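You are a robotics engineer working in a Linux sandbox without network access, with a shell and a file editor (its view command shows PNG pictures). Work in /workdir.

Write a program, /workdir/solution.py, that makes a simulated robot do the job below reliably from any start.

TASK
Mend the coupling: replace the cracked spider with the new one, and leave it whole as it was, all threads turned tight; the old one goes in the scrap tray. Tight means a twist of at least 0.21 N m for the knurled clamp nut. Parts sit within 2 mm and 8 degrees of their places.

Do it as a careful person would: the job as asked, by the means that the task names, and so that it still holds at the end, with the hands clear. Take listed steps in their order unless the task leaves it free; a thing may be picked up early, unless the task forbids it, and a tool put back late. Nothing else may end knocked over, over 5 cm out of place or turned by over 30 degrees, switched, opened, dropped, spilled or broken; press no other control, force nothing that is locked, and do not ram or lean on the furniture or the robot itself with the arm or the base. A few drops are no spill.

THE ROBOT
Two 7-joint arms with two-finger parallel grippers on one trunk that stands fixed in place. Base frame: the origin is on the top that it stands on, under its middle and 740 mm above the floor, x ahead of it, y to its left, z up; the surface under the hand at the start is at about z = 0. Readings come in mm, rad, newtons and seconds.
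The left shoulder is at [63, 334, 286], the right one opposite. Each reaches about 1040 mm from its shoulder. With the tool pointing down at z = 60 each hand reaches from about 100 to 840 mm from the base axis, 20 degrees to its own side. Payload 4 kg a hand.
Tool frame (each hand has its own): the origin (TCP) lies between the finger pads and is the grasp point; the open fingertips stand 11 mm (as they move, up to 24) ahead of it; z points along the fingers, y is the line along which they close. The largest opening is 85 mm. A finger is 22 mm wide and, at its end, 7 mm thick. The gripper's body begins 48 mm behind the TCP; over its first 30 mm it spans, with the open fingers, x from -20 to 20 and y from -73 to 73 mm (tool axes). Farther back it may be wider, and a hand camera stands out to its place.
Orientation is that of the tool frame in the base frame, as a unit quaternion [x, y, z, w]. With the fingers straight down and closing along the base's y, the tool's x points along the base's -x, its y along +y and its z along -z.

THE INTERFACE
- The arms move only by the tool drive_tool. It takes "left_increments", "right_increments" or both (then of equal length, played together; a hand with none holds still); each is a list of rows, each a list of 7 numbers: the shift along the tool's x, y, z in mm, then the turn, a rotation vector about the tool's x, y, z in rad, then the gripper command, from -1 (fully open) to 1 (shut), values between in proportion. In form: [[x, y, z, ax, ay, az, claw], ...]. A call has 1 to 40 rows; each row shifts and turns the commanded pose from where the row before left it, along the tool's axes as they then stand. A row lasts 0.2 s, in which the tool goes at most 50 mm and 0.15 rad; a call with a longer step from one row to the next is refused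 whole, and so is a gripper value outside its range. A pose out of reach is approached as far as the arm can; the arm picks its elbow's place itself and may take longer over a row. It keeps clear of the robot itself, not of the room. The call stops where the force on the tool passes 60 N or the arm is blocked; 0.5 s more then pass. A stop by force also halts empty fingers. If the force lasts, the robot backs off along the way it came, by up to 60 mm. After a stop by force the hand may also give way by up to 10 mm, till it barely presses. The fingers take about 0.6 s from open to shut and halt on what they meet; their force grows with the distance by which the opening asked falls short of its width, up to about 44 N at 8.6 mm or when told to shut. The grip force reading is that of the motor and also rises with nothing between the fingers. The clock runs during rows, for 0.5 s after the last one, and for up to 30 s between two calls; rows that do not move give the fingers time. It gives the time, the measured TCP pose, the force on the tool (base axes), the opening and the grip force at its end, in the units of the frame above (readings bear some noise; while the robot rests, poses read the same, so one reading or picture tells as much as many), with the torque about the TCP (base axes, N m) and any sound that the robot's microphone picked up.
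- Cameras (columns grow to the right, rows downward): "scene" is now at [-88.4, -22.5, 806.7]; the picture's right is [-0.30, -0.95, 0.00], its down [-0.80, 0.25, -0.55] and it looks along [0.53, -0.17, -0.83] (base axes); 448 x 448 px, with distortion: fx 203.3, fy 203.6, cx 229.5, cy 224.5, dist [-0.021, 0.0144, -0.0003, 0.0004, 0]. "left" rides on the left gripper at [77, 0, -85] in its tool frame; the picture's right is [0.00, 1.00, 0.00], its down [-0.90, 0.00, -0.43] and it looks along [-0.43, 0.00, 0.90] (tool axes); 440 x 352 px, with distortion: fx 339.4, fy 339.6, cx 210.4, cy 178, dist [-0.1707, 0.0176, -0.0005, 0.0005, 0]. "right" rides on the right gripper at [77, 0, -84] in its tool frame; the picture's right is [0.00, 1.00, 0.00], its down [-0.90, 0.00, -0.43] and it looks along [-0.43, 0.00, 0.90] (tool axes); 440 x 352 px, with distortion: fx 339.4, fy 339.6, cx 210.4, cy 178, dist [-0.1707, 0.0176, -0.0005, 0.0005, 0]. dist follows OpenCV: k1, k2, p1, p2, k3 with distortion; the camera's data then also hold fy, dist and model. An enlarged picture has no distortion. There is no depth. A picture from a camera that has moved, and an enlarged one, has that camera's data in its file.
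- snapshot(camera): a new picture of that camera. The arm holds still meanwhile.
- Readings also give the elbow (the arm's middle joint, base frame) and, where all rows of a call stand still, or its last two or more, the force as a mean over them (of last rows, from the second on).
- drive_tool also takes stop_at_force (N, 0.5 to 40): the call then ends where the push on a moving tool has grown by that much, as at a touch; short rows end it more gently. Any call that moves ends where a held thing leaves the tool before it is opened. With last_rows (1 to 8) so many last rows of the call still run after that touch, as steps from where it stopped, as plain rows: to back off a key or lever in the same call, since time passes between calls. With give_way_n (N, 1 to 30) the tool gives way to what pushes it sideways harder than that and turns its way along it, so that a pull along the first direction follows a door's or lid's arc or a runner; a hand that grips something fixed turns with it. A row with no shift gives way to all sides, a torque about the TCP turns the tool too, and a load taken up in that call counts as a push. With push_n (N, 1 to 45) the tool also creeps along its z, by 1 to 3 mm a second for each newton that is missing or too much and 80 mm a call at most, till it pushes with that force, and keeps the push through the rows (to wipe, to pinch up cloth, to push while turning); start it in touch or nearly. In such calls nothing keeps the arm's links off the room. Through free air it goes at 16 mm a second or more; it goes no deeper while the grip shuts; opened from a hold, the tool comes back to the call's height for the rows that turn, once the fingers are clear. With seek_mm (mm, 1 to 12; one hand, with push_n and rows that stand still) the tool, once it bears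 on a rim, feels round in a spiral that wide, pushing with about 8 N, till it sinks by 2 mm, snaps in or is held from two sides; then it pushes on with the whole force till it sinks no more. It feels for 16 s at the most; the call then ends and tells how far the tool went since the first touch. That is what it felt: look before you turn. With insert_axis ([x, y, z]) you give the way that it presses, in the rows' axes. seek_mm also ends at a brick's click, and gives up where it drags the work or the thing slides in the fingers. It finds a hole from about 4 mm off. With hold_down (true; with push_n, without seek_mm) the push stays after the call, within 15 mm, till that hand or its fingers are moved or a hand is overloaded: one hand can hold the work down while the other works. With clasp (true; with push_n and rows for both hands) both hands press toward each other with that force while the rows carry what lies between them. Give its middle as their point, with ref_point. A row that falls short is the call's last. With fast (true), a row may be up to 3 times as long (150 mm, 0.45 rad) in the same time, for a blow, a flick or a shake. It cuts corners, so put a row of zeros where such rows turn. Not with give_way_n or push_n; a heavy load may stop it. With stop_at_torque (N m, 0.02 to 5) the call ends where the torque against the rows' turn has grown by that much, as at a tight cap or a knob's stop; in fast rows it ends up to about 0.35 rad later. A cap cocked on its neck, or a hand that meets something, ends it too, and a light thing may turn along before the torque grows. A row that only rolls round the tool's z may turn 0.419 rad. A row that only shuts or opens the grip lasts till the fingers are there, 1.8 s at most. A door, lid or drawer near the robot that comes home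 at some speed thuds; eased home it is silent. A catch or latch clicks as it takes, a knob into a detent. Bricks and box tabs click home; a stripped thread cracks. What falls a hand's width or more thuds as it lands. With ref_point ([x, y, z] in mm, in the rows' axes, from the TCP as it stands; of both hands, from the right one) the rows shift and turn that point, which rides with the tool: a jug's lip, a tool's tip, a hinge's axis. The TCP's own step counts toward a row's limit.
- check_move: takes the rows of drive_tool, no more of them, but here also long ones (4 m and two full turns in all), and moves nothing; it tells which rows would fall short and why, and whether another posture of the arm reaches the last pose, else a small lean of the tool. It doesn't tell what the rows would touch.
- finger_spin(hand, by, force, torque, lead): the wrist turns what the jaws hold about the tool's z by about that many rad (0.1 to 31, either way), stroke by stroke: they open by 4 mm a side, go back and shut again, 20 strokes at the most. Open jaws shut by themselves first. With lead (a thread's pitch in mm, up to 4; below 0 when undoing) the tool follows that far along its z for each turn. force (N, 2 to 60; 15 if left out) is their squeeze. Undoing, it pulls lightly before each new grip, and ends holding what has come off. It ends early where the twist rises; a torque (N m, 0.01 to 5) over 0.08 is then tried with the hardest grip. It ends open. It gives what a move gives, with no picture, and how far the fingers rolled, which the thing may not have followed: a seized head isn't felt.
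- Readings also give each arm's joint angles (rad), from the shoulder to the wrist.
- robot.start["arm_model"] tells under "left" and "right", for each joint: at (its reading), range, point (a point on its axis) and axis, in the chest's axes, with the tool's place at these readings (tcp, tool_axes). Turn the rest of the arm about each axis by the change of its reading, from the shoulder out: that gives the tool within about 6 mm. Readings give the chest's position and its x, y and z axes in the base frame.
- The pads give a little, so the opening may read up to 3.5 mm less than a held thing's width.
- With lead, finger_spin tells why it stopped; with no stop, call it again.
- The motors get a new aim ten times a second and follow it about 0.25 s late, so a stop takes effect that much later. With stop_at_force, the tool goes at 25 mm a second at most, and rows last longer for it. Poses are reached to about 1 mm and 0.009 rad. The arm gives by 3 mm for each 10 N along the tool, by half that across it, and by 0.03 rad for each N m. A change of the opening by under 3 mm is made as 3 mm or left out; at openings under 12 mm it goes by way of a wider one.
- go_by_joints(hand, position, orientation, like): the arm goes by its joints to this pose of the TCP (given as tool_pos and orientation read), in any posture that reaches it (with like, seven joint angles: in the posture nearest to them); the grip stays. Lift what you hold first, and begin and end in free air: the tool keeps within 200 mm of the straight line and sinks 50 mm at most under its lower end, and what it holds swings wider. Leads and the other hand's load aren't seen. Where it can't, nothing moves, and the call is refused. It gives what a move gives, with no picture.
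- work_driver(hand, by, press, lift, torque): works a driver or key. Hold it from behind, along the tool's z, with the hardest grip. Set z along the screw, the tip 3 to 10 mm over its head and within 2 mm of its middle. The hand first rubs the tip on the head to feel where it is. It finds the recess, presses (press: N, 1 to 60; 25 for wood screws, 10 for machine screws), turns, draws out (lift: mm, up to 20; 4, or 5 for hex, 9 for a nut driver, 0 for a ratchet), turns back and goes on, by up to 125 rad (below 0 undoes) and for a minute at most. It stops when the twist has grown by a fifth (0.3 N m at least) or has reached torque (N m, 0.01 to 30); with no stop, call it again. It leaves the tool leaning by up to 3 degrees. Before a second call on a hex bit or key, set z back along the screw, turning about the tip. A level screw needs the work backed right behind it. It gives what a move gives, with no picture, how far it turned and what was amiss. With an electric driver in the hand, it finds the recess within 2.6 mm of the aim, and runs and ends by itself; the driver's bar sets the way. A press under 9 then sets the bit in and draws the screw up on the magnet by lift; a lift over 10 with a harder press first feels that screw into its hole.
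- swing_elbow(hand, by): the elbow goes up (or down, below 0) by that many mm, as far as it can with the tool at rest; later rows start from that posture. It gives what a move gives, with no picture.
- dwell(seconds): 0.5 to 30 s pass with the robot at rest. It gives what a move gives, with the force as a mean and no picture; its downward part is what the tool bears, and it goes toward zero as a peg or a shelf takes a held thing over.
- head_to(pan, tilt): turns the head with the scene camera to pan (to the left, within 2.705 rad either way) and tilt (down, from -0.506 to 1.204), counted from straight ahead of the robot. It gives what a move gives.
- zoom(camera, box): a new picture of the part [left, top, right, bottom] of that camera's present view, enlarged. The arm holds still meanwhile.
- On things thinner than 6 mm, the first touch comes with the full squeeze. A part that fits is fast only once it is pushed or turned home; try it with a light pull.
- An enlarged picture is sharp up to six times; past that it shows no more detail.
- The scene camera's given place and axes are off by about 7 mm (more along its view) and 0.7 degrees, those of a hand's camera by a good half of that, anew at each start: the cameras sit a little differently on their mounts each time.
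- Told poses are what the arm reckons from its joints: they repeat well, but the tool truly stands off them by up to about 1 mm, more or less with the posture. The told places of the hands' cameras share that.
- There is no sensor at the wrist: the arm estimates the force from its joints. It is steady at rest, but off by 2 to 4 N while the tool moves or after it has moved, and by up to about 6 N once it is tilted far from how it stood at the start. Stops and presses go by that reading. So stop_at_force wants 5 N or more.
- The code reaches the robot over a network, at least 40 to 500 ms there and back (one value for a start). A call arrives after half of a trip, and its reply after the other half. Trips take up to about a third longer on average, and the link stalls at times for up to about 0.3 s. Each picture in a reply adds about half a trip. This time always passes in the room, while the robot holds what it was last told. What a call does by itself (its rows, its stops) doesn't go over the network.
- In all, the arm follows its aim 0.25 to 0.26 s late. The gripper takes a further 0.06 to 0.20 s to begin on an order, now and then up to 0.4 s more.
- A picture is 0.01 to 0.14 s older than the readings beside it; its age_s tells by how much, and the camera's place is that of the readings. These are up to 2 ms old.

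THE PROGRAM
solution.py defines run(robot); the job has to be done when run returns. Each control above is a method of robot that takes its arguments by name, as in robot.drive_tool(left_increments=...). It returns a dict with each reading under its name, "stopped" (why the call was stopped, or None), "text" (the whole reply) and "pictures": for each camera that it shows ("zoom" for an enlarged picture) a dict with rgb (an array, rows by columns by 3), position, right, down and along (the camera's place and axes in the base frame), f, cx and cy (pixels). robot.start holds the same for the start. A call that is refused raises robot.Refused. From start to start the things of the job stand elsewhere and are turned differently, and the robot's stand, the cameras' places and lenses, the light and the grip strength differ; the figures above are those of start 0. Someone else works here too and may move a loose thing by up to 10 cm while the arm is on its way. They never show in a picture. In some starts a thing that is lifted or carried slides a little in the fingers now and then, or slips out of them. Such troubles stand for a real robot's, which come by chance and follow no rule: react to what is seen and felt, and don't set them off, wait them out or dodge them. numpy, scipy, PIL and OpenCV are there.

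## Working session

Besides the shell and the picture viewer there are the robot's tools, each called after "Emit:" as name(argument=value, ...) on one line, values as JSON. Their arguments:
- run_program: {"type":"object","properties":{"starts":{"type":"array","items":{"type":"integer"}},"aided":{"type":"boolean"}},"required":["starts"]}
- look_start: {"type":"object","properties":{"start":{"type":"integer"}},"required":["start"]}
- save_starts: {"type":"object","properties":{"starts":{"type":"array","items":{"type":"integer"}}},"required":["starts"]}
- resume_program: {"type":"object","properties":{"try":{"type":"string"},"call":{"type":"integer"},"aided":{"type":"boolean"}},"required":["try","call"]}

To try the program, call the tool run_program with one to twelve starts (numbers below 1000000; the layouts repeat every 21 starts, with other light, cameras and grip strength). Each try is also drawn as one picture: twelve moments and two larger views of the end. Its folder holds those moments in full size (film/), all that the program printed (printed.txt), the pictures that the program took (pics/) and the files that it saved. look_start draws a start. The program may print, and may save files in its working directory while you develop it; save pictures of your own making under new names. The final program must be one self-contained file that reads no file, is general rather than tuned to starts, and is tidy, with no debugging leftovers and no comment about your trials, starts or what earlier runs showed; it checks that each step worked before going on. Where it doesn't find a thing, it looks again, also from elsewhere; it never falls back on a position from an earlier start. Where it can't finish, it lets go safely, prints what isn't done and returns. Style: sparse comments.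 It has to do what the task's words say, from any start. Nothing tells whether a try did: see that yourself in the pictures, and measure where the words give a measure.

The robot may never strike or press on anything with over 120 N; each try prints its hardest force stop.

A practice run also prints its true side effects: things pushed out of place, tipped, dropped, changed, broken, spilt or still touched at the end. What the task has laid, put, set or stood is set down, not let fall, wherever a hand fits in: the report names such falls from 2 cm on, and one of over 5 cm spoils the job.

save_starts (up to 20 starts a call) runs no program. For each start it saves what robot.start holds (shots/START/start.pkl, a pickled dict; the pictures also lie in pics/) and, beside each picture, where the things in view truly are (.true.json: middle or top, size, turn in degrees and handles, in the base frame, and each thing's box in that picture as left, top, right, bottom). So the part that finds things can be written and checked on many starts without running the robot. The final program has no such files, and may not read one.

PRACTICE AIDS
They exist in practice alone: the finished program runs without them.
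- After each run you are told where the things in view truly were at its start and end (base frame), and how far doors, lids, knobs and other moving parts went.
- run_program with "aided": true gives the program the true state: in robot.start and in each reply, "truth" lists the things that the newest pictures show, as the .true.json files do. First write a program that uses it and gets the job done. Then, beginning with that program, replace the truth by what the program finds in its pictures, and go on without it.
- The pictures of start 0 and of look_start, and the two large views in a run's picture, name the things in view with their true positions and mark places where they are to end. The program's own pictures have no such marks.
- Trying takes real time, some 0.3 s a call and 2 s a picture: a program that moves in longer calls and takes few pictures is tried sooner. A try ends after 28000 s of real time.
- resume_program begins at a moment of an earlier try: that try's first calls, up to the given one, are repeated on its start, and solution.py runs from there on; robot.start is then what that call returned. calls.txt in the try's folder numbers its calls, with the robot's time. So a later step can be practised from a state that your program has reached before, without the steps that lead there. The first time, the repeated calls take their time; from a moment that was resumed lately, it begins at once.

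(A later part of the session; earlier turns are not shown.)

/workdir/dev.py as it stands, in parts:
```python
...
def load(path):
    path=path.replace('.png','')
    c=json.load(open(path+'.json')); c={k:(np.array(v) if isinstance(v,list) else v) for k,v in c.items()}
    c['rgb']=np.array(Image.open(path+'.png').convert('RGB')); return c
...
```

```bash
cd /workdir && cat build.py harness.py replay.py tst.py mont.py; ls runs; ls runs/010_start6; nproc; free -g
```

```text
import glob,sys
src=''.join(open(f).read() for f in sorted(glob.glob('/workdir/src/[a-z]_*.py')))
if len(sys.argv)>1:
    resume=sys.argv[2:4] if len(sys.argv)>3 else None
    src+=f'\n\n_RESUME={resume!r}\n'+open('/workdir/harness.py').read()
    if len(sys.argv)>4: src+=open(sys.argv[4]).read()
open('/workdir/solution.py','w').write(src)
compile(src,'solution.py','exec'); print(len(src.split('\n')),'lines')
import pickle as _pickle, traceback as _tb, gzip as _gzip
_run = run
class _Rec:
    def __init__(s, robot):
        s.robot, s.Refused, s.start, s.old = robot, robot.Refused, robot.start, []
        if _RESUME:
            log = _pickle.load(_gzip.open(f'/workdir/runs/{_RESUME[0]}/rec.pkl.gz'))
            s.start, s.old = log[0][2], log[1:int(_RESUME[1]) + 1]
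        s.log = [('start', {}, s.start)]
    def __getattr__(s, name):
        def call(**k):
            if s.old:
                was, k0, r = s.old.pop(0)
                assert was == name, (len(s.log), was, name)
                k = k0
            else:
                r = getattr(s.robot, name)(**k)
            s.log.append((name, k, r))
            return r
        return call
def run(robot):
    rec = _Rec(robot)
    try:
        _run(rec)
    except Exception:
        print(_tb.format_exc()[-700:])
    finally:
        _pickle.dump(rec.log, _gzip.open('rec.pkl.gz', 'wb', compresslevel=1))
        print('calls', len(rec.log) - 1, 'clock', rec.log[-1][2].get('clock'))
"""replay.py RUN [cur] [from] [to]: trace a recorded run, with its own code or (cur) the current one."""
import sys,gzip,pickle,glob,functools,time
import numpy as np
np.set_printoptions(precision=1,suppress=True,linewidth=200)
def load_log(run): return pickle.load(gzip.open(f'/workdir/runs/{run}/rec.pkl.gz'))
class End(BaseException): pass
def code(run,cur):
    if cur: return ''.join(open(f).read() for f in sorted(glob.glob('/workdir/src/[a-z]_*.py')))
    return open(f'/workdir/runs/{run}/solution.py').read().split('\n_RESUME=')[0]
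def replay(run,cur=False,lo=0,hi=10**9,calls=False,hook=None,quiet=False):
    log=load_log(run); G={'__name__':'sol'}; exec(compile(code(run,cur),'sol','exec'),G)
    class Robot:
        class Refused(Exception): pass
        start=log[0][2]; n=0
        def __getattr__(s,name):
            def call(**k):
                Robot.n+=1
                if Robot.n>=len(log) or Robot.n>hi: raise End('end')
                was,k0,r=log[Robot.n]
                if was!=name: raise End(f'diverged at {Robot.n}: {was} vs {name}')
                if name=='drive_tool':
                    key=[x for x in k0 if 'incre' in x][0]; h=key.split('_')[0]
                    if key not in k or abs(len(k[key])-len(k0[key]))>2: raise End(f'diverged at {Robot.n}: rows')
                    if calls or r['stopped']:
                        a=np.array(k0[key]); ex=[l for l in r['text'].split('\n') if not l.startswith(('clock','left_','right_','chest','head','stopped'))]
                        say(f"    {h[0]} n{len(a)} d{a[:,:3].sum(0)} r{a[:,5].sum():.2f} -> {np.array(r[h+'_tool_pos'])} F{np.array(r[h+'_force'])} T{r[h+'_ft_torque'][2]} w{r[h+'_width']} {(r['stopped'] or '')[:75]} {str(ex)[:120] if ex else ''}")
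                return r
            return call
    def say(t):
        if lo<=Robot.n and not quiet: print(f"{Robot.n:3d} {log[min(Robot.n,len(log)-1)][2].get('clock',0) or 0:5.0f}",t)
    Pose=G['Pose']
    def f(x):
        if isinstance(x,Pose): return f"{x.p} y{np.degrees(x.yaw):.1f} t{np.degrees(x.tilt):.1f}"
        if isinstance(x,(G['Shape'],)): return x.name
        if isinstance(x,G['Arm']): return x.side
        if isinstance(x,(float,np.floating)): return f'{x:.2f}'
        if isinstance(x,(tuple,list)): return '('+', '.join(f(y) for y in x[:(14 if isinstance(x[0],float) else 3 if isinstance(x,tuple) else 1)])+')'
        if isinstance(x,np.ndarray): return str(x) if x.size<5 else '[..]'
        if isinstance(x,(bool,np.bool_,int,str)) or x is None: return str(x)
        return '_'
    names={'nut':'clamp nut','hub':'upper coupling hub','new spider':'new spider','cracked spider':'cracked spider','stand':'coupling stand','lower hub':'coupling stand','scrap tray':'scrap tray'}
    def true(shape):
        for t in log[Robot.n][2].get('truth',[]):
            if names.get(shape.name,'?') in t['name']: return f" TRUE {t.get('centre')} y{t['yaw']} t{t.get('tilt')}"
        return ''
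    depth=[0]
    def trace_fn(name):
        fn=G[name]
        def w(*a,**k):
            depth[0]+=1
            try: r=fn(*a,**k)
            finally: depth[0]-=1
            if not depth[0]:
                sh=[x for x in a if isinstance(x,G['Shape'])]
                say(f"  {name} {sh[0].name if sh else ''} -> {f(r)}{true(sh[0]) if sh else ''}")
                if hook: hook(G,Robot.n,name,a,r,log)
            return r
        G[name]=w
    for n in ('refine','locate','rated','fit_camera','refine_held'):
        if n in G: trace_fn(n)
    skip={'on_mandrel','is_lookalike','grip_nut','stroke','find_lost','seat','clearance','strain','arm_for','overview','guesses','search','park','use','face','nut_holds','__init__','work','attempt'}
    def trace_m(cls,name):
        fn=getattr(cls,name)
        def w(s,*a,**k):
            if name in ('best_grasp','free_spot','twist','is_tight'):
                r=fn(s,*a,**k); say(f"  {name} -> {f(r)}"); return r
            if not name.startswith('sight'): say(f"{name} {' '.join(f(x) for x in a)}")
            try: r=fn(s,*a,**k)
            except G['Trouble'] as e:
                if not getattr(e,'told',0): say(f"!!! TROUBLE in {name}: {e}"); e.told=1
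                raise
            if name=='sight_grip': say(f"  grip {f(a[0].grip)}")
            if name=='survey': say(f"  stand {f(s.stand)} hub_turn {np.degrees(s.hub_turn):.0f} head {s.head_error} back {s.top.back}")
            G['_job']=s
            return r
        setattr(cls,name,w)
    for c in ('Bench','Handling','Job'):
        if c in G:
            for n,v in list(vars(G[c]).items()):
                if callable(v) and n not in skip and not isinstance(v,staticmethod): trace_m(G[c],n)
    try: G['run'](Robot())
    except End as e:
        if not quiet: print(e)
    return G,log
if __name__=='__main__':
    a=sys.argv[1:]; n=[int(x) for x in a[1:] if x.isdigit()]
    replay(a[0],'cur' in a,*(n or [0]),calls='calls' in a)
import glob,sys,json,time
import numpy as np,cv2
from PIL import Image
from dev import load
src=''.join(open(f).read() for f in sorted(glob.glob('/workdir/src/[a-z]_*.py')))
exec(src)
def draw(view,shape,pose,k=2):
    im=cv2.resize(view.rgb.astype(np.uint8),None,fx=k,fy=k,interpolation=cv2.INTER_CUBIC)
    seen=view.sees(shape,pose)
    for u,v in view.project(pose.map(shape.points[seen])):
        cv2.circle(im,(int(round(((u+.5)*k-.5)*16)),int(round(((v+.5)*k-.5)*16))),20,(0,255,255),-1,cv2.LINE_AA,4)
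    return im
def tile(ims,cols,out='/tmp/m.png',scale=1):
    h=max(i.shape[0] for i in ims);w=max(i.shape[1] for i in ims);M=np.zeros((h*((len(ims)+cols-1)//cols),w*cols,3),np.uint8)
    for k,i in enumerate(ims): M[(k//cols)*h:(k//cols)*h+i.shape[0],(k%cols)*w:(k%cols)*w+i.shape[1]]=i
    Image.fromarray(cv2.resize(M,None,fx=scale,fy=scale,interpolation=cv2.INTER_AREA)).save(out)
def truth(s): return {t['name']:t for t in json.load(open(f'/workdir/shots/{s}/pics/000_scene.true.json'))['things']}
np.set_printoptions(precision=2,suppress=True,linewidth=170)
import sys
from PIL import Image, ImageDraw
def mont(files,out='/tmp/m.png',cols=3,scale=1.0):
    ims=[Image.open(f).convert('RGB') for f in files]
    ims=[i.resize((int(i.width*scale),int(i.height*scale)),Image.LANCZOS) for i in ims]
    w=max(i.width for i in ims);h=max(i.height for i in ims)
    cols=min(cols,len(ims))
    M=Image.new('RGB',(w*cols,h*((len(ims)+cols-1)//cols)))
    for k,(i,f) in enumerate(zip(ims,files)):
        M.paste(i,((k%cols)*w,(k//cols)*h)); ImageDraw.Draw(M).text(((k%cols)*w+2,(k//cols)*h+2),f[-30:],fill=(0,255,255))
    M.save(out)
if __name__=='__main__':
    mont(sys.argv[3:],cols=int(sys.argv[1]),scale=float(sys.argv[2]))
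002_start0
003_start0
004_start0
005_start0
006_start0
007_start0
008_start11
008_start14
008_start15
008_start18
008_start5
008_start9
009_start0
010_start10
010_start15
010_start2
010_start6
calls.txt
film
film.png
pics
printed.txt
rec.pkl.gz
solution.py
2
               total        used        free      shared  buff/cache   available
Mem:               3           0           3           0           0           3
Swap:              0           0           0
```

View /workdir/start0/pics/000_scene.png

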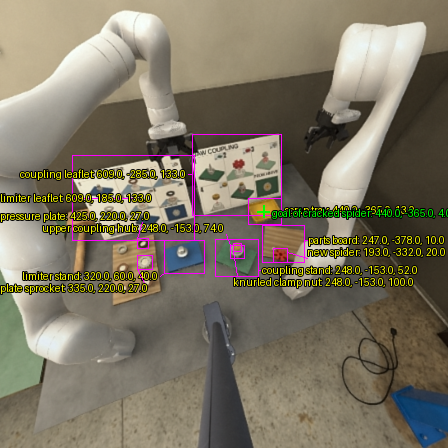

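```bash
cd /workdir && time python3 replay.py 010_start6 | grep -v 'rated nut' | cut -c1-190
```

```text
  0     0 survey 
  2     0 find_stand right
  4     0   locate stand -> ([ 181.3 -141.8    0. ] y62.9 t0.0, 0.92) TRUE [175.0, -146.0, 52.0] y-117.0 t0
  5    18 calibrate left
 15     0   fit_camera nut -> ([ 3.7  5.5 -3.1] y-0.1 t0.2, [ 175.4 -145.7   92. ] y0.0 t0.0, 0.91) TRUE [175.0, -146.0, 100.0] y-117.0 t0
 16     0   rated stand -> ([ 174.1 -145.     0. ] y63.2 t0.0, 0.57) TRUE [175.0, -146.0, 52.0] y-117.0 t0
 16     0 note_hub (_) 1.10
 17    50 calibrate right
 27     0   fit_camera nut -> ([ 3.1 -1.1  1.6] y0.0 t0.2, [ 175.7 -145.3   92. ] y0.0 t0.0, 0.91) TRUE [175.0, -146.0, 100.0] y-117.0 t0
 27     0   stand [ 175.7 -145.3    0. ] y-116.8 t0.0 hub_turn -300 head [-6.1 -5.   0. ] back 518.0
 27     0 take_off nut
 27     0 unscrew 
 28    79 visit_stand left 0.60
 31     0   refine nut -> ([ 175.5 -145.7   92. ] y-86.8 t0.0, 0.95) TRUE [175.0, -146.0, 100.0] y-117.0 t0
 94   221 lift left
 96   224 set_aside left
 96   224   free_spot -> [ 317. -141.]
 96   224 set_down left ([ 317. -141.    0.] y0.0 t0.0) _
 98     0   refine nut -> ([ 316.8 -141.7   38.9] y-119.6 t0.7, 0.89) TRUE [317.0, -141.0, 48.0] y30.0 t0
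 98     0   grip [  0.5   0.6 -27.2] y-0.0 t0.7
101   232     l n9 d[-0.1 -0.1 15. ] r0.00 -> [ 317.1 -140.    26.6] F[0.2 0.6 1.4] T0.12 w31.2 stopped in row 8 (left hand): the force on the tool changed by as much as w ["left joints allo
103   235 take_off hub
103   235 pick hub left
103   235   best_grasp -> (left, [ 175.5 -145.7  103.6] y-146.8 t0.0)
106     0   refine hub -> ([ 175.3 -145.8   57. ] y-58.0 t0.0, 0.77) TRUE [175.0, -146.0, 75.0] y-57.0 t0
106     0   best_grasp -> (left, [ 175.3 -145.8  103.6] y-148.0 t0.0)
109   244 lift left
111   248 set_aside left
111   248   free_spot -> [200.   6.]
111   248 set_down left ([200.   6.   0.] y0.0 t0.0) _
113     0   refine hub -> ([200.    6.6  39.6] y-44.2 t0.3, 0.88) TRUE [200.0, 7.0, 58.0] y-44.0 t0
113     0   grip [  0.1  -0.2 -46.8] y90.7 t0.4
116   257     l n9 d[-0.1 -0.  15. ] r0.00 -> [200.    5.2  46.6] F[-0.3  0.5  1.6] T0.06 w42.0 stopped in row 7 (left hand): the force on the tool changed by as much as w ["left joints allo
118   259 scrap_old_spider 
118   259 fetch cracked spider right
118   259 pick cracked spider right
118   259   best_grasp -> (left, [ 175.3 -145.8   76.6] y-176.8 t0.0)
121     0   refine cracked spider -> ([ 175.4 -145.4   54. ] y-86.7 t0.0, 0.82) TRUE [175.0, -146.0, 62.0] y-117.0 t0
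121     0   rated lower hub -> ([ 175.4 -145.4    0. ] y-116.8 t0.0, 0.91) TRUE [175.0, -146.0, 52.0] y-117.0 t0
121     0   best_grasp -> (left, [ 175.4 -145.4   76.6] y-176.7 t0.0)
124   268 lift left
126   272 set_aside left right
126   272   free_spot -> [374. -75.]
126   272 set_down left ([374. -75.   0.] y0.0 t0.0) _
128     0   refine cracked spider -> ([373.1 -76.   38.2] y-60.1 t0.3, 0.96) TRUE [374.0, -76.0, 47.0] y-91.0 t0
128     0   grip [  1.3  -0.3 -24.5] y90.1 t0.4
131   282     l n9 d[-0.1  0.1 15. ] r0.00 -> [375.7 -74.9  23.4] F[-1.6  0.7  1.5] T0.03 w56.0 stopped in row 9 (left hand): the force on the tool changed by as much as w ["left joints allo
133   284 pick cracked spider right
133   284   best_grasp -> (right, [374.  -75.   22.6] y-150.0 t0.0)
137     0   refine cracked spider -> ([376.4 -74.9   0. ] y-59.7 t0.0, 0.97) TRUE [376.0, -75.0, 8.0] y-90.0 t0
137     0   best_grasp -> (right, [376.4 -74.9  22.6] y-149.7 t0.0)
140   304 lift right
142   307 find_tray right
144     0   locate scrap tray -> ([ 445.7 -365.1    0. ] y90.4 t0.0, 0.73) TRUE [440.0, -365.0, 13.0] y-90.0 t0
144     0 set_down right ([ 445.7 -365.1    4. ] y90.4 t0.0) _
146     0   refine cracked spider -> ([ 444.2 -364.2   41.7] y-90.0 t0.2, 0.96) TRUE [444.0, -364.0, 50.0] y-120.0 t0
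146     0   grip [  0.4   0.  -23.5] y89.8 t0.2
149   320     r n9 d[-0.   0.1 15. ] r0.00 -> [ 446.4 -364.5   27.6] F[-1.7 -1.  -1.4] T0.09 w56.0 stopped in row 7 (right hand): the force on the tool changed by as much as  ["right joints 
152     0   refine cracked spider -> ([ 446.5 -364.4    4. ] y-89.5 t0.0, 0.96) TRUE [446.0, -364.0, 12.0] y-120.0 t0
152     0 put_on new spider
152     0 fetch new spider left
152     0 pick new spider left
152     0 find new spider
155     0   locate new spider -> ([ 342.4 -237.7    0. ] y41.8 t0.0, 0.84) TRUE [341.0, -239.0, 8.0] y11.0 t0
157     0   refine new spider -> ([ 341.9 -238.5    0. ] y41.8 t0.0, 0.99) TRUE [341.0, -239.0, 8.0] y11.0 t0
157     0   best_grasp -> (left, [ 341.9 -238.5   22.6] y71.8 t0.0)
162     0   refine new spider -> ([ 341.2 -238.9    0. ] y41.8 t0.0, 0.99) TRUE [341.0, -239.0, 8.0] y11.0 t0
162     0   best_grasp -> (left, [ 341.2 -238.9   22.6] y71.8 t0.0)
165   355 lift left
167   358 slide_on left [..] 54.00
169     0   refine new spider -> ([ 190.9 -113.4  115.8] y33.6 t0.5, 0.97) TRUE [190.0, -114.0, 125.0] y3.0 t0
169     0   grip [  0.9  -0.3 -24.3] y-29.9 t0.4
170     0   refine lower hub -> ([ 175.6 -145.4    0. ] y-116.8 t0.0, 0.70) TRUE [175.0, -146.0, 52.0] y-117.0 t0
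173   370     l n30 d[-0.3 -0.4 57.8] r0.00 -> [ 175.3 -146.6   77.4] F[-2.   0.2  1.9] T0.04 w56.0 stopped in row 30 (left hand): the force on the tool changed by as much as  ["left joints 
174   372 check_seat left new spider
176     0   refine new spider -> ([ 175.5 -146.6   54. ] y-86.8 t0.0, 0.88) TRUE [175.0, -147.0, 62.0] y3.0 t0
176     0 put_on hub
176     0 fetch hub left
176     0 pick hub left
176     0   best_grasp -> (left, [200.    6.   46.6] y-135.0 t0.0)
179     0   refine hub -> ([200.1   5.   -0.9] y-44.0 t0.9, 0.87) TRUE [200.0, 5.0, 18.0] y-45.0 t0
179     0   best_grasp -> (left, [199.8   5.6  45.7] y-134.0 t0.9)
182   387 lift left
184   390 slide_on left (0.00) 57.00
186     0   refine hub -> ([ 146.3 -164.4  120. ] y-58.6 t1.0, 0.87) TRUE [146.0, -165.0, 138.0] y-58.0 t1
186     0   grip [ -0.3  -0.1 -45.4] y88.1 t0.9
187     0   refine new spider -> ([ 175.  -146.3   54. ] y-86.8 t0.0, 0.92) TRUE [175.0, -147.0, 62.0] y3.0 t0
187     0   rated lower hub -> ([ 175.2 -145.5    0. ] y-116.8 t0.0, 0.91) TRUE [175.0, -146.0, 52.0] y-117.0 t0
190   402     l n29 d[-0.5 -1.  55.2] r-0.00 -> [ 175.  -145.7  102.6] F[-1.   0.5  2. ] T0.09 w42.0 stopped in row 29 (left hand): the force on the tool changed by as much as  ["left joints
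191   403 check_seat left hub
193     0   refine hub -> ([ 175.6 -145.6   57. ] y-56.3 t0.0, 0.77) TRUE [175.0, -146.0, 75.0] y-56.0 t0
193     0 screw_on 
193     0 start_thread left
193     0 fetch nut left
193     0 pick nut left
193     0   best_grasp -> (left, [ 317.  -141.    26.5] y-135.0 t0.0)
196     0   refine nut -> ([ 317.1 -140.1    0. ] y-120.0 t0.0, 0.98) TRUE [317.0, -140.0, 9.0] y30.0 t0
196     0   best_grasp -> (left, [ 317.1 -140.1   26.5] y-135.0 t0.0)
199   416 lift left
201   419 slide_on left [..] 99.50
203     0   refine nut -> ([ 145.3 -165.   115.9] y-131.6 t0.4, 0.97) TRUE [145.0, -165.0, 125.0] y18.0 t0
203     0   grip [  0.4   0.3 -27.6] y15.0 t0.2
204     0   refine hub -> ([ 175.7 -146.1   55.3] y-57.0 t1.4, 0.83) TRUE [175.0, -146.0, 75.0] y-56.0 t0
207   427     l n8 d[-0.3 -0.2 12.4] r0.00 -> [ 175.1 -145.5  126.5] F[-0.3 -0.7  0.6] T0.13 w31.2 stopped in row 8 (left hand): the force on the tool changed by as much as w ["left joints a
257   540     l n17 d[0. 0. 0.] r5.05 -> [ 175.3 -145.5  117.5] F[-1.6  0.2  0.1] T0.04 w31.2 stopped in row 10 (left hand): the torque grew by the amount asked; the com ["left joints allow 
275   558   twist -> (0.20, 0.24, 0.42, 0.46, 0.38, 0.33, 0.25, 0.24, 0.19, 0.18, 0.32, 0.32, 0.36, 0.19)
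284   566   twist -> (-0.02, -0.09, 0.08, 0.06, 0.00, 0.14, 0.08, 0.06)
284   566   is_tight -> True
284   566 check_nut left
The coupling is mended.
288     0 let_go 
real	0m12.858s
user	0m11.887s
sys	0m0.279s
```

```bash
cd /workdir && for r in 010_start15 010_start10; do echo == $r; python3 replay.py $r | grep -v 'rated nut' | grep -E 'refine|locate|TROUB|twist|tight' | cut -c1-150; done; cat runs/010_start2/printed.txt
```

```text
== 010_start15
  4     0   locate stand -> ([ 299.1 -158.1    0. ] y80.9 t0.0, 0.65) TRUE [300.0, -156.0, 52.0] y-98.0 t0
 17     0   refine nut -> ([ 300.1 -156.7   92. ] y-68.5 t0.0, 0.92) TRUE [300.0, -156.0, 100.0] y-98.0 t0
 84     0   refine nut -> ([188.1 -81.5  40.6] y14.9 t0.8, 0.99) TRUE [188.0, -81.0, 49.0] y75.0 t1
 92     0   refine hub -> ([ 300.3 -156.6   57. ] y-39.0 t0.0, 0.83) TRUE [300.0, -156.0, 75.0] y-38.0 t0
 99     0   refine hub -> ([ 429.5 -123.8   40.5] y-45.4 t0.8, 0.90) TRUE [430.0, -124.0, 58.0] y-45.0 t0
107     0   refine cracked spider -> ([ 300.2 -156.7   54. ] y-68.7 t0.0, 0.82) TRUE [300.0, -157.0, 62.0] y-99.0 t0
114     0   locate scrap tray -> ([ 440.4 -364.5    0. ] y89.8 t0.0, 0.62) TRUE [440.0, -365.0, 13.0] y-90.0 t0
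116     0   refine cracked spider -> ([ 439.  -364.5   43.1] y-149.8 t0.3, 0.94) TRUE [440.0, -365.0, 51.0] y-180.0 t0
122     0   refine cracked spider -> ([ 441.3 -365.     4. ] y-150.5 t0.0, 0.93) TRUE [442.0, -365.0, 12.0] y180.0 t0
125     0   locate new spider -> ([ 155.8 -309.4    0. ] y44.5 t0.0, 0.44) TRUE [158.0, -310.0, 16.0] y-167.0 t18
127     0   refine new spider -> ([ 160.6 -310.2    8. ] y42.7 t18.2, 1.00) TRUE [158.0, -310.0, 16.0] y-167.0 t18
141     0   refine new spider -> ([ 161.2 -309.6    8. ] y42.7 t18.2, 0.99) TRUE [158.0, -310.0, 16.0] y-167.0 t18
148     0   refine new spider -> ([198.8   7.5  40.7] y-105.7 t0.6, 1.00) TRUE [198.0, 6.0, 49.0] y45.0 t0
157     0   refine new spider -> ([196.2   4.5   0. ] y-105.1 t0.0, 0.99) TRUE [196.0, 5.0, 8.0] y45.0 t0
164     0   refine new spider -> ([ 295.4 -190.8  116.7] y-128.4 t0.6, 0.97) TRUE [296.0, -190.0, 125.0] y22.0 t0
165     0   refine lower hub -> ([ 300.2 -155.6    0.6] y-98.3 t0.6, 0.89) TRUE [300.0, -156.0, 52.0] y-98.0 t0
171     0   refine new spider -> ([ 300.4 -155.8   54. ] y-68.2 t0.0, 0.77) TRUE [300.0, -156.0, 62.0] y22.0 t0
174     0   refine hub -> ([ 431.3 -122.9    0. ] y-44.8 t0.0, 0.85) TRUE [432.0, -123.0, 18.0] y-44.0 t0
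181     0   refine hub -> ([ 278.7 -183.3  118.4] y-38.4 t0.3, 0.88) TRUE [279.0, -183.0, 135.0] y-38.0 t1
182     0   refine new spider -> ([ 300.3 -156.    54. ] y-68.2 t0.0, 0.80) TRUE [300.0, -156.0, 62.0] y22.0 t0
188     0   refine hub -> ([ 300.  -156.7   57. ] y-38.7 t0.0, 0.86) TRUE [300.0, -157.0, 75.0] y-38.0 t0
191     0   refine nut -> ([188.1 -81.2   0. ] y15.0 t0.0, 0.93) TRUE [188.0, -81.0, 9.0] y75.0 t0
198     0   refine nut -> ([ 277.7 -184.4  118.4] y-8.2 t1.3, 0.92) TRUE [278.0, -184.0, 127.0] y52.0 t1
199     0   refine hub -> ([ 300.8 -156.4   56.2] y-38.8 t1.6, 0.84) TRUE [300.0, -157.0, 75.0] y-38.0 t0
246   492   twist -> (-0.08, -0.04, -0.02, -0.05, 0.01, 0.03, 0.04, 0.08, 0.02, 0.16, 0.20, 0.16, 0.17, 0.21)
255   501   twist -> (0.02, 0.18, 0.06, 0.04, 0.10, 0.10, 0.03, 0.19)
255   501   is_tight -> False
290   560   twist -> (0.11, 0.09, 0.12, 0.18, 0.21, 0.13, 0.11, 0.12, 0.06, 0.10, 0.12, 0.17, 0.17, 0.21)
299   569   twist -> (0.15, 0.11, 0.14, 0.16, 0.15, 0.10, 0.12, 0.11)
299   569   is_tight -> False
328   613   twist -> (0.42, 0.39, 0.26, 0.24, 0.33, 0.49, 0.55, 0.44, 0.47, 0.39, 0.33, 0.37, 0.60, 0.71)
337   622   twist -> (0.21, 0.08, 0.14, 0.10, 0.10, 0.13, 0.13, 0.09)
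337   622   is_tight -> True
== 010_start10
  5     0   locate stand -> ([341.5  95.6   0. ] y65.3 t0.0, 0.51) TRUE [347.0, 98.0, 52.0] y-115.0 t0
 19     0   refine nut -> ([346.6  98.   92. ] y-84.6 t0.0, 0.18) TRUE [347.0, 98.0, 100.0] y-115.0 t0
 21     0   locate stand -> ([345.9  99.4   0. ] y65.8 t0.0, 0.91) TRUE [347.0, 98.0, 52.0] y-115.0 t0
 23     0   refine nut -> ([346.6  97.9  92. ] y-84.2 t0.0, 0.92) TRUE [347.0, 98.0, 100.0] y-115.0 t0
 90     0   refine nut -> ([197.9 -60.3  40.6] y15.2 t0.7, 0.98) TRUE [198.0, -60.0, 50.0] y32.0 t1
 98     0   refine hub -> ([346.5  97.9  57. ] y-55.2 t0.0, 0.89) TRUE [347.0, 98.0, 75.0] y-55.0 t0
105     0   refine hub -> ([155.3 229.1  40.1] y-30.1 t0.2, 0.85) TRUE [155.0, 229.0, 57.0] y-30.0 t0
113     0   refine cracked spider -> ([346.6  97.8  54. ] y-84.8 t0.0, 0.84) TRUE [347.0, 98.0, 62.0] y-115.0 t0
120     0   locate scrap tray -> ([172.1  87.2   0. ] y75.4 t0.0, 0.69) TRUE [172.0, 86.0, 13.0] y-105.0 t0
122     0   refine cracked spider -> ([172.6  86.5  43.1] y15.3 t0.9, 0.99) TRUE [173.0, 86.0, 52.0] y-15.0 t0
128     0   refine cracked spider -> ([171.7  87.5   4. ] y15.6 t0.0, 0.99) TRUE [172.0, 88.0, 12.0] y-15.0 t0
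131     0   locate new spider -> ([ 352.5 -166.1   14. ] y51.4 t0.0, 0.87) TRUE [352.0, -166.0, 20.0] y-39.0 t0
133     0   refine new spider -> ([ 352.4 -165.7   14. ] y51.2 t0.0, 0.94) TRUE [352.0, -166.0, 20.0] y-39.0 t0
136     0   refine new spider -> ([ 352.8 -166.4   11.5] y51.1 t0.7, 0.99) TRUE [352.0, -166.0, 20.0] y-39.0 t0
143     0   refine new spider -> ([380.2 100.6 116.5] y95.9 t0.5, 0.96) TRUE [380.0, 101.0, 126.0] y6.0 t1
144     0   refine lower hub -> ([346.5  97.6   0. ] y-114.8 t0.0, 0.78) TRUE [347.0, 98.0, 52.0] y-115.0 t0
150     0   refine new spider -> ([346.3  98.   54. ] y-84.5 t0.0, 0.78) TRUE [346.0, 98.0, 62.0] y5.0 t0
153     0   refine hub -> ([154.9 228.1   0. ] y-30.6 t0.0, 0.81) TRUE [155.0, 228.0, 18.0] y-30.0 t0
160     0   refine hub -> ([317.5  78.  117.6] y-55.1 t1.1, 0.93) TRUE [318.0, 78.0, 135.0] y-54.0 t0
161     0   refine new spider -> ([346.1  98.1  54. ] y-84.5 t0.0, 0.89) TRUE [346.0, 98.0, 62.0] y5.0 t0
167     0   refine hub -> ([346.6  97.9  57. ] y-54.1 t0.0, 0.84) TRUE [347.0, 98.0, 75.0] y-54.0 t0
170     0   refine nut -> ([196.3 -59.7   0. ] y15.0 t0.0, 0.97) TRUE [196.0, -60.0, 9.0] y31.0 t0
177     0   refine nut -> ([317.6  77.1 117.5] y5.3 t0.9, 0.93) TRUE [318.0, 77.0, 126.0] y22.0 t0
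178     0   refine hub -> ([346.8  98.2  57. ] y-54.0 t0.0, 0.79) TRUE [347.0, 98.0, 75.0] y-54.0 t0
243   476   twist -> (-0.11, -0.15, -0.13, -0.06, -0.09, -0.09, -0.03, -0.01, 0.00, 0.02, 0.05, 0.05, 0.03, 0.12)
244   477   is_tight -> False
267   509   twist -> (0.10, 0.18, 0.34, 0.24, -0.05, 0.17, 0.25, 0.37, 0.48, 0.56, 0.38, 0.28, 0.20, 0.25)
276   518   twist -> (0.03, 0.01, 0.07, 0.18, 0.08, 0.18, 0.05, 0.04)
276   518   is_tight -> False
299   541   twist -> (0.19, 0.44, 0.48, 0.40, 0.34, 0.23, 0.16, 0.09, 0.31, 0.43, 0.33, 0.37, 0.34, 0.23)
308   550   twist -> (0.00, 0.01, 0.01, -0.01, 0.04, -0.05, -0.10, 0.04)
308   550   is_tight -> True
Trouble: the nut slipped out of the fingers.
The coupling is mended.
calls 307 clock 553.1
```

```bash
cd /workdir && python3 replay.py 010_start2 calls 85 112 | grep -v 'rated nut' | cut -c1-230; python3 - <<'E'
import gzip,pickle
log=pickle.load(gzip.open('/workdir/runs/010_start2/rec.pkl.gz'))
for t in log[0][2]['truth']: print(t)
E
```

```text
 85   169     r n2 d[ 0.2 -0.7 12.3] r0.00 -> [ 391.1 -117.2   53.8] F[-0.1 -0.4 -1.7] T-0.08 w31.2  ["right joints allow a turn about the tool's z of: [6.283, -1.92]"]
 86   171     r n6 d[ 0.3 -0.3 21. ] r0.00 -> [ 391.7 -117.4   32.8] F[ 0.9 -0.3  0.3] T-0.09 w31.2  ["right joints allow a turn about the tool's z of: [6.283, -1.92]"]
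 87   173     r n9 d[ 0.4 -0.2 15. ] r0.00 -> [ 392.1 -117.8   25.7] F[ 0.4 -0.7  0.5] T-0.05 w31.2 stopped in row 7 (right hand): the force on the tool changed by as much as  ["right joints allow a turn about the tool's z of: [6.
 88   174     r n1 d[0. 0. 0.] r0.00 -> [ 392.1 -117.8   25.7] F[ 0.8 -0.9  0.4] T-0.05 w43.3  ["right joints allow a turn about the tool's z of: [6.283, -1.92]"]
 89   175     r n3 d[ -1.6   0.6 -60. ] r0.00 -> [ 391.3 -117.7   86.3] F[ 1.3 -0.3 -2.2] T-0.09 w43.3  ["right joints allow a turn about the tool's z of: [6.283, -1.92]"]
 89   175 take_off hub
 89   175 pick hub right
 89   175   best_grasp -> (right, [ 281.2 -189.6  103.6] y-108.5 t0.0)
 90   176     r n1 d[0. 0. 0.] r0.00 -> [ 391.4 -117.8   86.3] F[ 1.2 -0.4 -2.3] T-0.1 w60.3  ["right joints allow a turn about the tool's z of: [6.283, -1.92]"]
 91   181     r n20 d[  -4.8 -117.   -74.3] r1.63 -> [ 282.3 -189.9  157.8] F[ 0.4 -0.7 -1.2] T-0.02 w60.3  ["right joints allow a turn about the tool's z of: [3.665, -4.014]"]
 92     0   refine hub -> ([ 281.1 -189.4   57. ] y-18.8 t0.0, 0.84) TRUE [281.0, -189.0, 75.0] y-17.0 t0
 92     0   best_grasp -> (right, [ 281.1 -189.4  103.6] y-108.8 t0.0)
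 93   182     r n3 d[ 0.1 -0.7 36.1] r0.01 -> [ 280.2 -188.8  121.7] F[ 1.3 -0.6 -0.1] T-0.04 w60.3  ["right joints allow a turn about the tool's z of: [5.411, -4.014]"]
 94   184     r n6 d[-0.1  0.5 18.3] r-0.00 -> [ 281.4 -189.6  103.3] F[-0.1 -0.7 -0.8] T0.0 w60.3  ["right joints allow a turn about the tool's z of: [5.411, -4.014]"]
 95   186     r n1 d[0. 0. 0.] r0.00 -> [ 281.3 -189.8  103.3] F[ 0.4 -0.9 -1.5] T-0.02 w42.0  ["right joints allow a turn about the tool's z of: [5.411, -4.014]"]
 95   186 lift right
 96   189     r n12 d[  0.    0.  -51.3] r0.00 -> [ 281.4 -189.5  155.4] F[ 1.2 -0.3 -2.9] T-0.06 w42.0  ["right joints allow a turn about the tool's z of: [3.665, -4.014]"]
 97   190     r n2 d[  0.    0.  -10.2] r0.00 -> [ 281.3 -190.2  165.2] F[ 0.   0.  -2.7] T0.05 w42.0  ["right joints allow a turn about the tool's z of: [3.665, -4.014]"]
 97   190 set_aside right
 97   190   free_spot -> [152. -69.]
 97   190 set_down right ([152. -69.   0.] y0.0 t0.0) _
 98   193     r n13 d[ 112.7 -140.3   78.7] r-0.59 -> [152.2 -68.8  86.5] F[ 0.5 -1.2 -1.6] T-0.12 w42.0  ["right joints allow a turn about the tool's z of: [4.712, -4.014]"]
 99     0   refine hub -> ([152.2 -69.   40.8] y15.1 t0.5, 0.84) TRUE [152.0, -69.0, 58.0] y16.0 t0
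 99     0   grip [  0.3   0.  -45.7] y90.4 t0.6
100   194     r n2 d[-0.3 -0.1 12.9] r0.00 -> [152.2 -69.   74.1] F[ 1.5  0.  -1.4] T-0.04 w42.0  ["right joints allow a turn about the tool's z of: [4.887, -4.014]"]
101   196     r n6 d[-0.2 -0.1 21.2] r0.00 -> [151.9 -69.   52.9] F[ 0.4 -1.1 -1.2] T0.03 w42.0  ["right joints allow a turn about the tool's z of: [4.887, -3.84]"]
102   198     r n9 d[-0.1  0.  15. ] r0.00 -> [152.3 -68.8  46.3] F[-0.1 -0.5 -0.7] T0.0 w42.0 stopped in row 7 (right hand): the force on the tool changed by as much as  ["right joints allow a turn about the tool's z of: [4.887, 
103   199     r n1 d[0. 0. 0.] r0.00 -> [152.3 -68.8  46.3] F[ 0.  -0.4 -0.5] T0.01 w54.0  ["right joints allow a turn about the tool's z of: [4.887, -3.84]"]
104   200     r n3 d[  0.7  -0.3 -60. ] r0.00 -> [151.9 -69.  106.4] F[ 0.3 -0.4 -1.3] T-0.11 w54.0  ["right joints allow a turn about the tool's z of: [4.712, -4.189]"]
104   200 scrap_old_spider 
104   200 fetch cracked spider right
104   200 pick cracked spider right
104   200   best_grasp -> (right, [ 281.1 -189.4   76.6] y-138.5 t0.0)
105   201     r n1 d[0. 0. 0.] r0.00 -> [152.  -69.  106.2] F[ 0.5 -0.3 -1.1] T-0.13 w74.1  ["right joints allow a turn about the tool's z of: [4.712, -4.189]"]
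106   205     r n15 d[-87.7 154.5 -26.4] r1.10 -> [ 280.7 -189.2  132. ] F[ 0.1 -0.2 -1. ] T0.02 w74.1  ["right joints allow a turn about the tool's z of: [3.316, -4.538]"]
107     0   refine cracked spider -> ([ 281.5 -189.4   54. ] y-48.5 t0.0, 0.81) TRUE [281.0, -189.0, 62.0] y-77.0 t0
107     0   rated lower hub -> ([ 281.3 -189.5    0. ] y-78.4 t0.0, 0.86) TRUE [281.0, -189.0, 52.0] y-77.0 t0
107     0   best_grasp -> (right, [ 281.5 -189.4   76.6] y-138.5 t0.0)
108   206     r n2 d[ 0.3  0.6 34.2] r0.00 -> [ 280.9 -188.9   97.6] F[-0.4 -0.7 -0.3] T-0.06 w74.1  ["right joints allow a turn about the tool's z of: [4.887, -4.538]"]
109   208     r n7 d[ 0.1  0.4 21. ] r-0.00 -> [ 282.  -190.1   77.3] F[ 0.3 -1.3  0.6] T0.0 w74.1  ["right joints allow a turn about the tool's z of: [4.712, -4.363]"]
110   210     r n1 d[0. 0. 0.] r0.00 -> [ 282.1 -189.9   77.5] F[ 0.7 -0.7  0.3] T0.03 w56.0  ["right joints allow a turn about the tool's z of: [4.712, -4.363]"]
110   210 lift right
111   213     r n12 d[  0.    0.  -53.1] r0.00 -> [ 281.7 -189.4  129.3] F[ 0.4 -0.5 -1.4] T-0.07 w56.0  ["right joints allow a turn about the tool's z of: [4.887, -4.538]"]
112   214     r n3 d[  0.    0.  -35.3] r0.00 -> [ 281.4 -188.9  165.5] F[ 0.   0.3 -1.6] T-0.05 w56.0  ["right joints allow a turn about the tool's z of: [3.142, -4.538]"]
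112   214 find_tray right
end
{'name': 'coupling stand', 'centre': [281.0, -189.0, 52.0], 'size': [150.0, 110.0, 103.0], 'yaw': -77.0, 'tilt': 0, 'foot_top_z': [0.0, 103.0]}
{'name': 'new spider', 'centre': [264.0, -335.0, 20.0], 'size': [54.0, 56.0, 16.0], 'yaw': 157.0, 'tilt': 0, 'foot_top_z': [12.0, 28.0]}
{'name': 'upper coupling hub', 'centre': [281.0, -189.0, 74.0], 'size': [54.0, 54.0, 35.0], 'yaw': -17.0, 'tilt': 0, 'foot_top_z': [57.0, 92.0]}
{'name': 'knurled clamp nut', 'centre': [281.0, -189.0, 100.0], 'size': [32.0, 32.0, 17.0], 'yaw': -77.0, 'tilt': 0, 'foot_top_z': [92.0, 109.0]}
{'name': 'cracked spider', 'centre': [281.0, -189.0, 62.0], 'size': [54.0, 56.0, 16.0], 'yaw': -77.0, 'tilt': 0, 'foot_top_z': [54.0, 70.0]}
{'name': 'scrap', 'top': [390.0, -415.0, 4.0], 'size': [134.0, 104.0], 'yaw': -90.0}
{'name': 'limiter leaflet', 'centre': [559.0, 135.0, 133.0], 'size': [420.0, 193.0, 265.0], 'yaw': -90.0, 'tilt': 0, 'foot_top_z': [0.0, 265.0]}
{'name': 'coupling leaflet', 'centre': [563.0, -327.0, 133.0], 'size': [420.0, 193.0, 265.0], 'yaw': -90.0, 'tilt': 0, 'foot_top_z': [0.0, 265.0]}
{'name': 'scrap tray', 'centre': [390.0, -415.0, 13.0], 'size': [140.0, 110.0, 25.0], 'yaw': -90.0, 'tilt': 0, 'foot_top_z': [0.0, 25.0]}
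{'name': 'limiter stand', 'centre': [270.0, 10.0, 40.0], 'size': [150.0, 110.0, 79.0], 'yaw': -90.0, 'tilt': 0, 'foot_top_z': [0.0, 79.0]}
{'name': 'parts board', 'centre': [225.0, -402.0, 10.0], 'size': [180.0, 160.0, 20.0], 'yaw': -91.0, 'tilt': 0, 'foot_top_z': [0.0, 20.0]}
{'name': 'pressure plate', 'centre': [375.0, 170.0, 27.0], 'size': [44.0, 44.0, 6.0], 'yaw': -55.0, 'tilt': 0, 'foot_top_z': [24.0, 30.0]}
{'name': 'plate sprocket', 'centre': [285.0, 170.0, 27.0], 'size': [59.0, 58.0, 6.0], 'yaw': -90.0, 'tilt': 0, 'foot_top_z': [24.0, 30.0]}
```

```bash
cd /workdir && python3 build.py dev
```

```text
1435 lines
```

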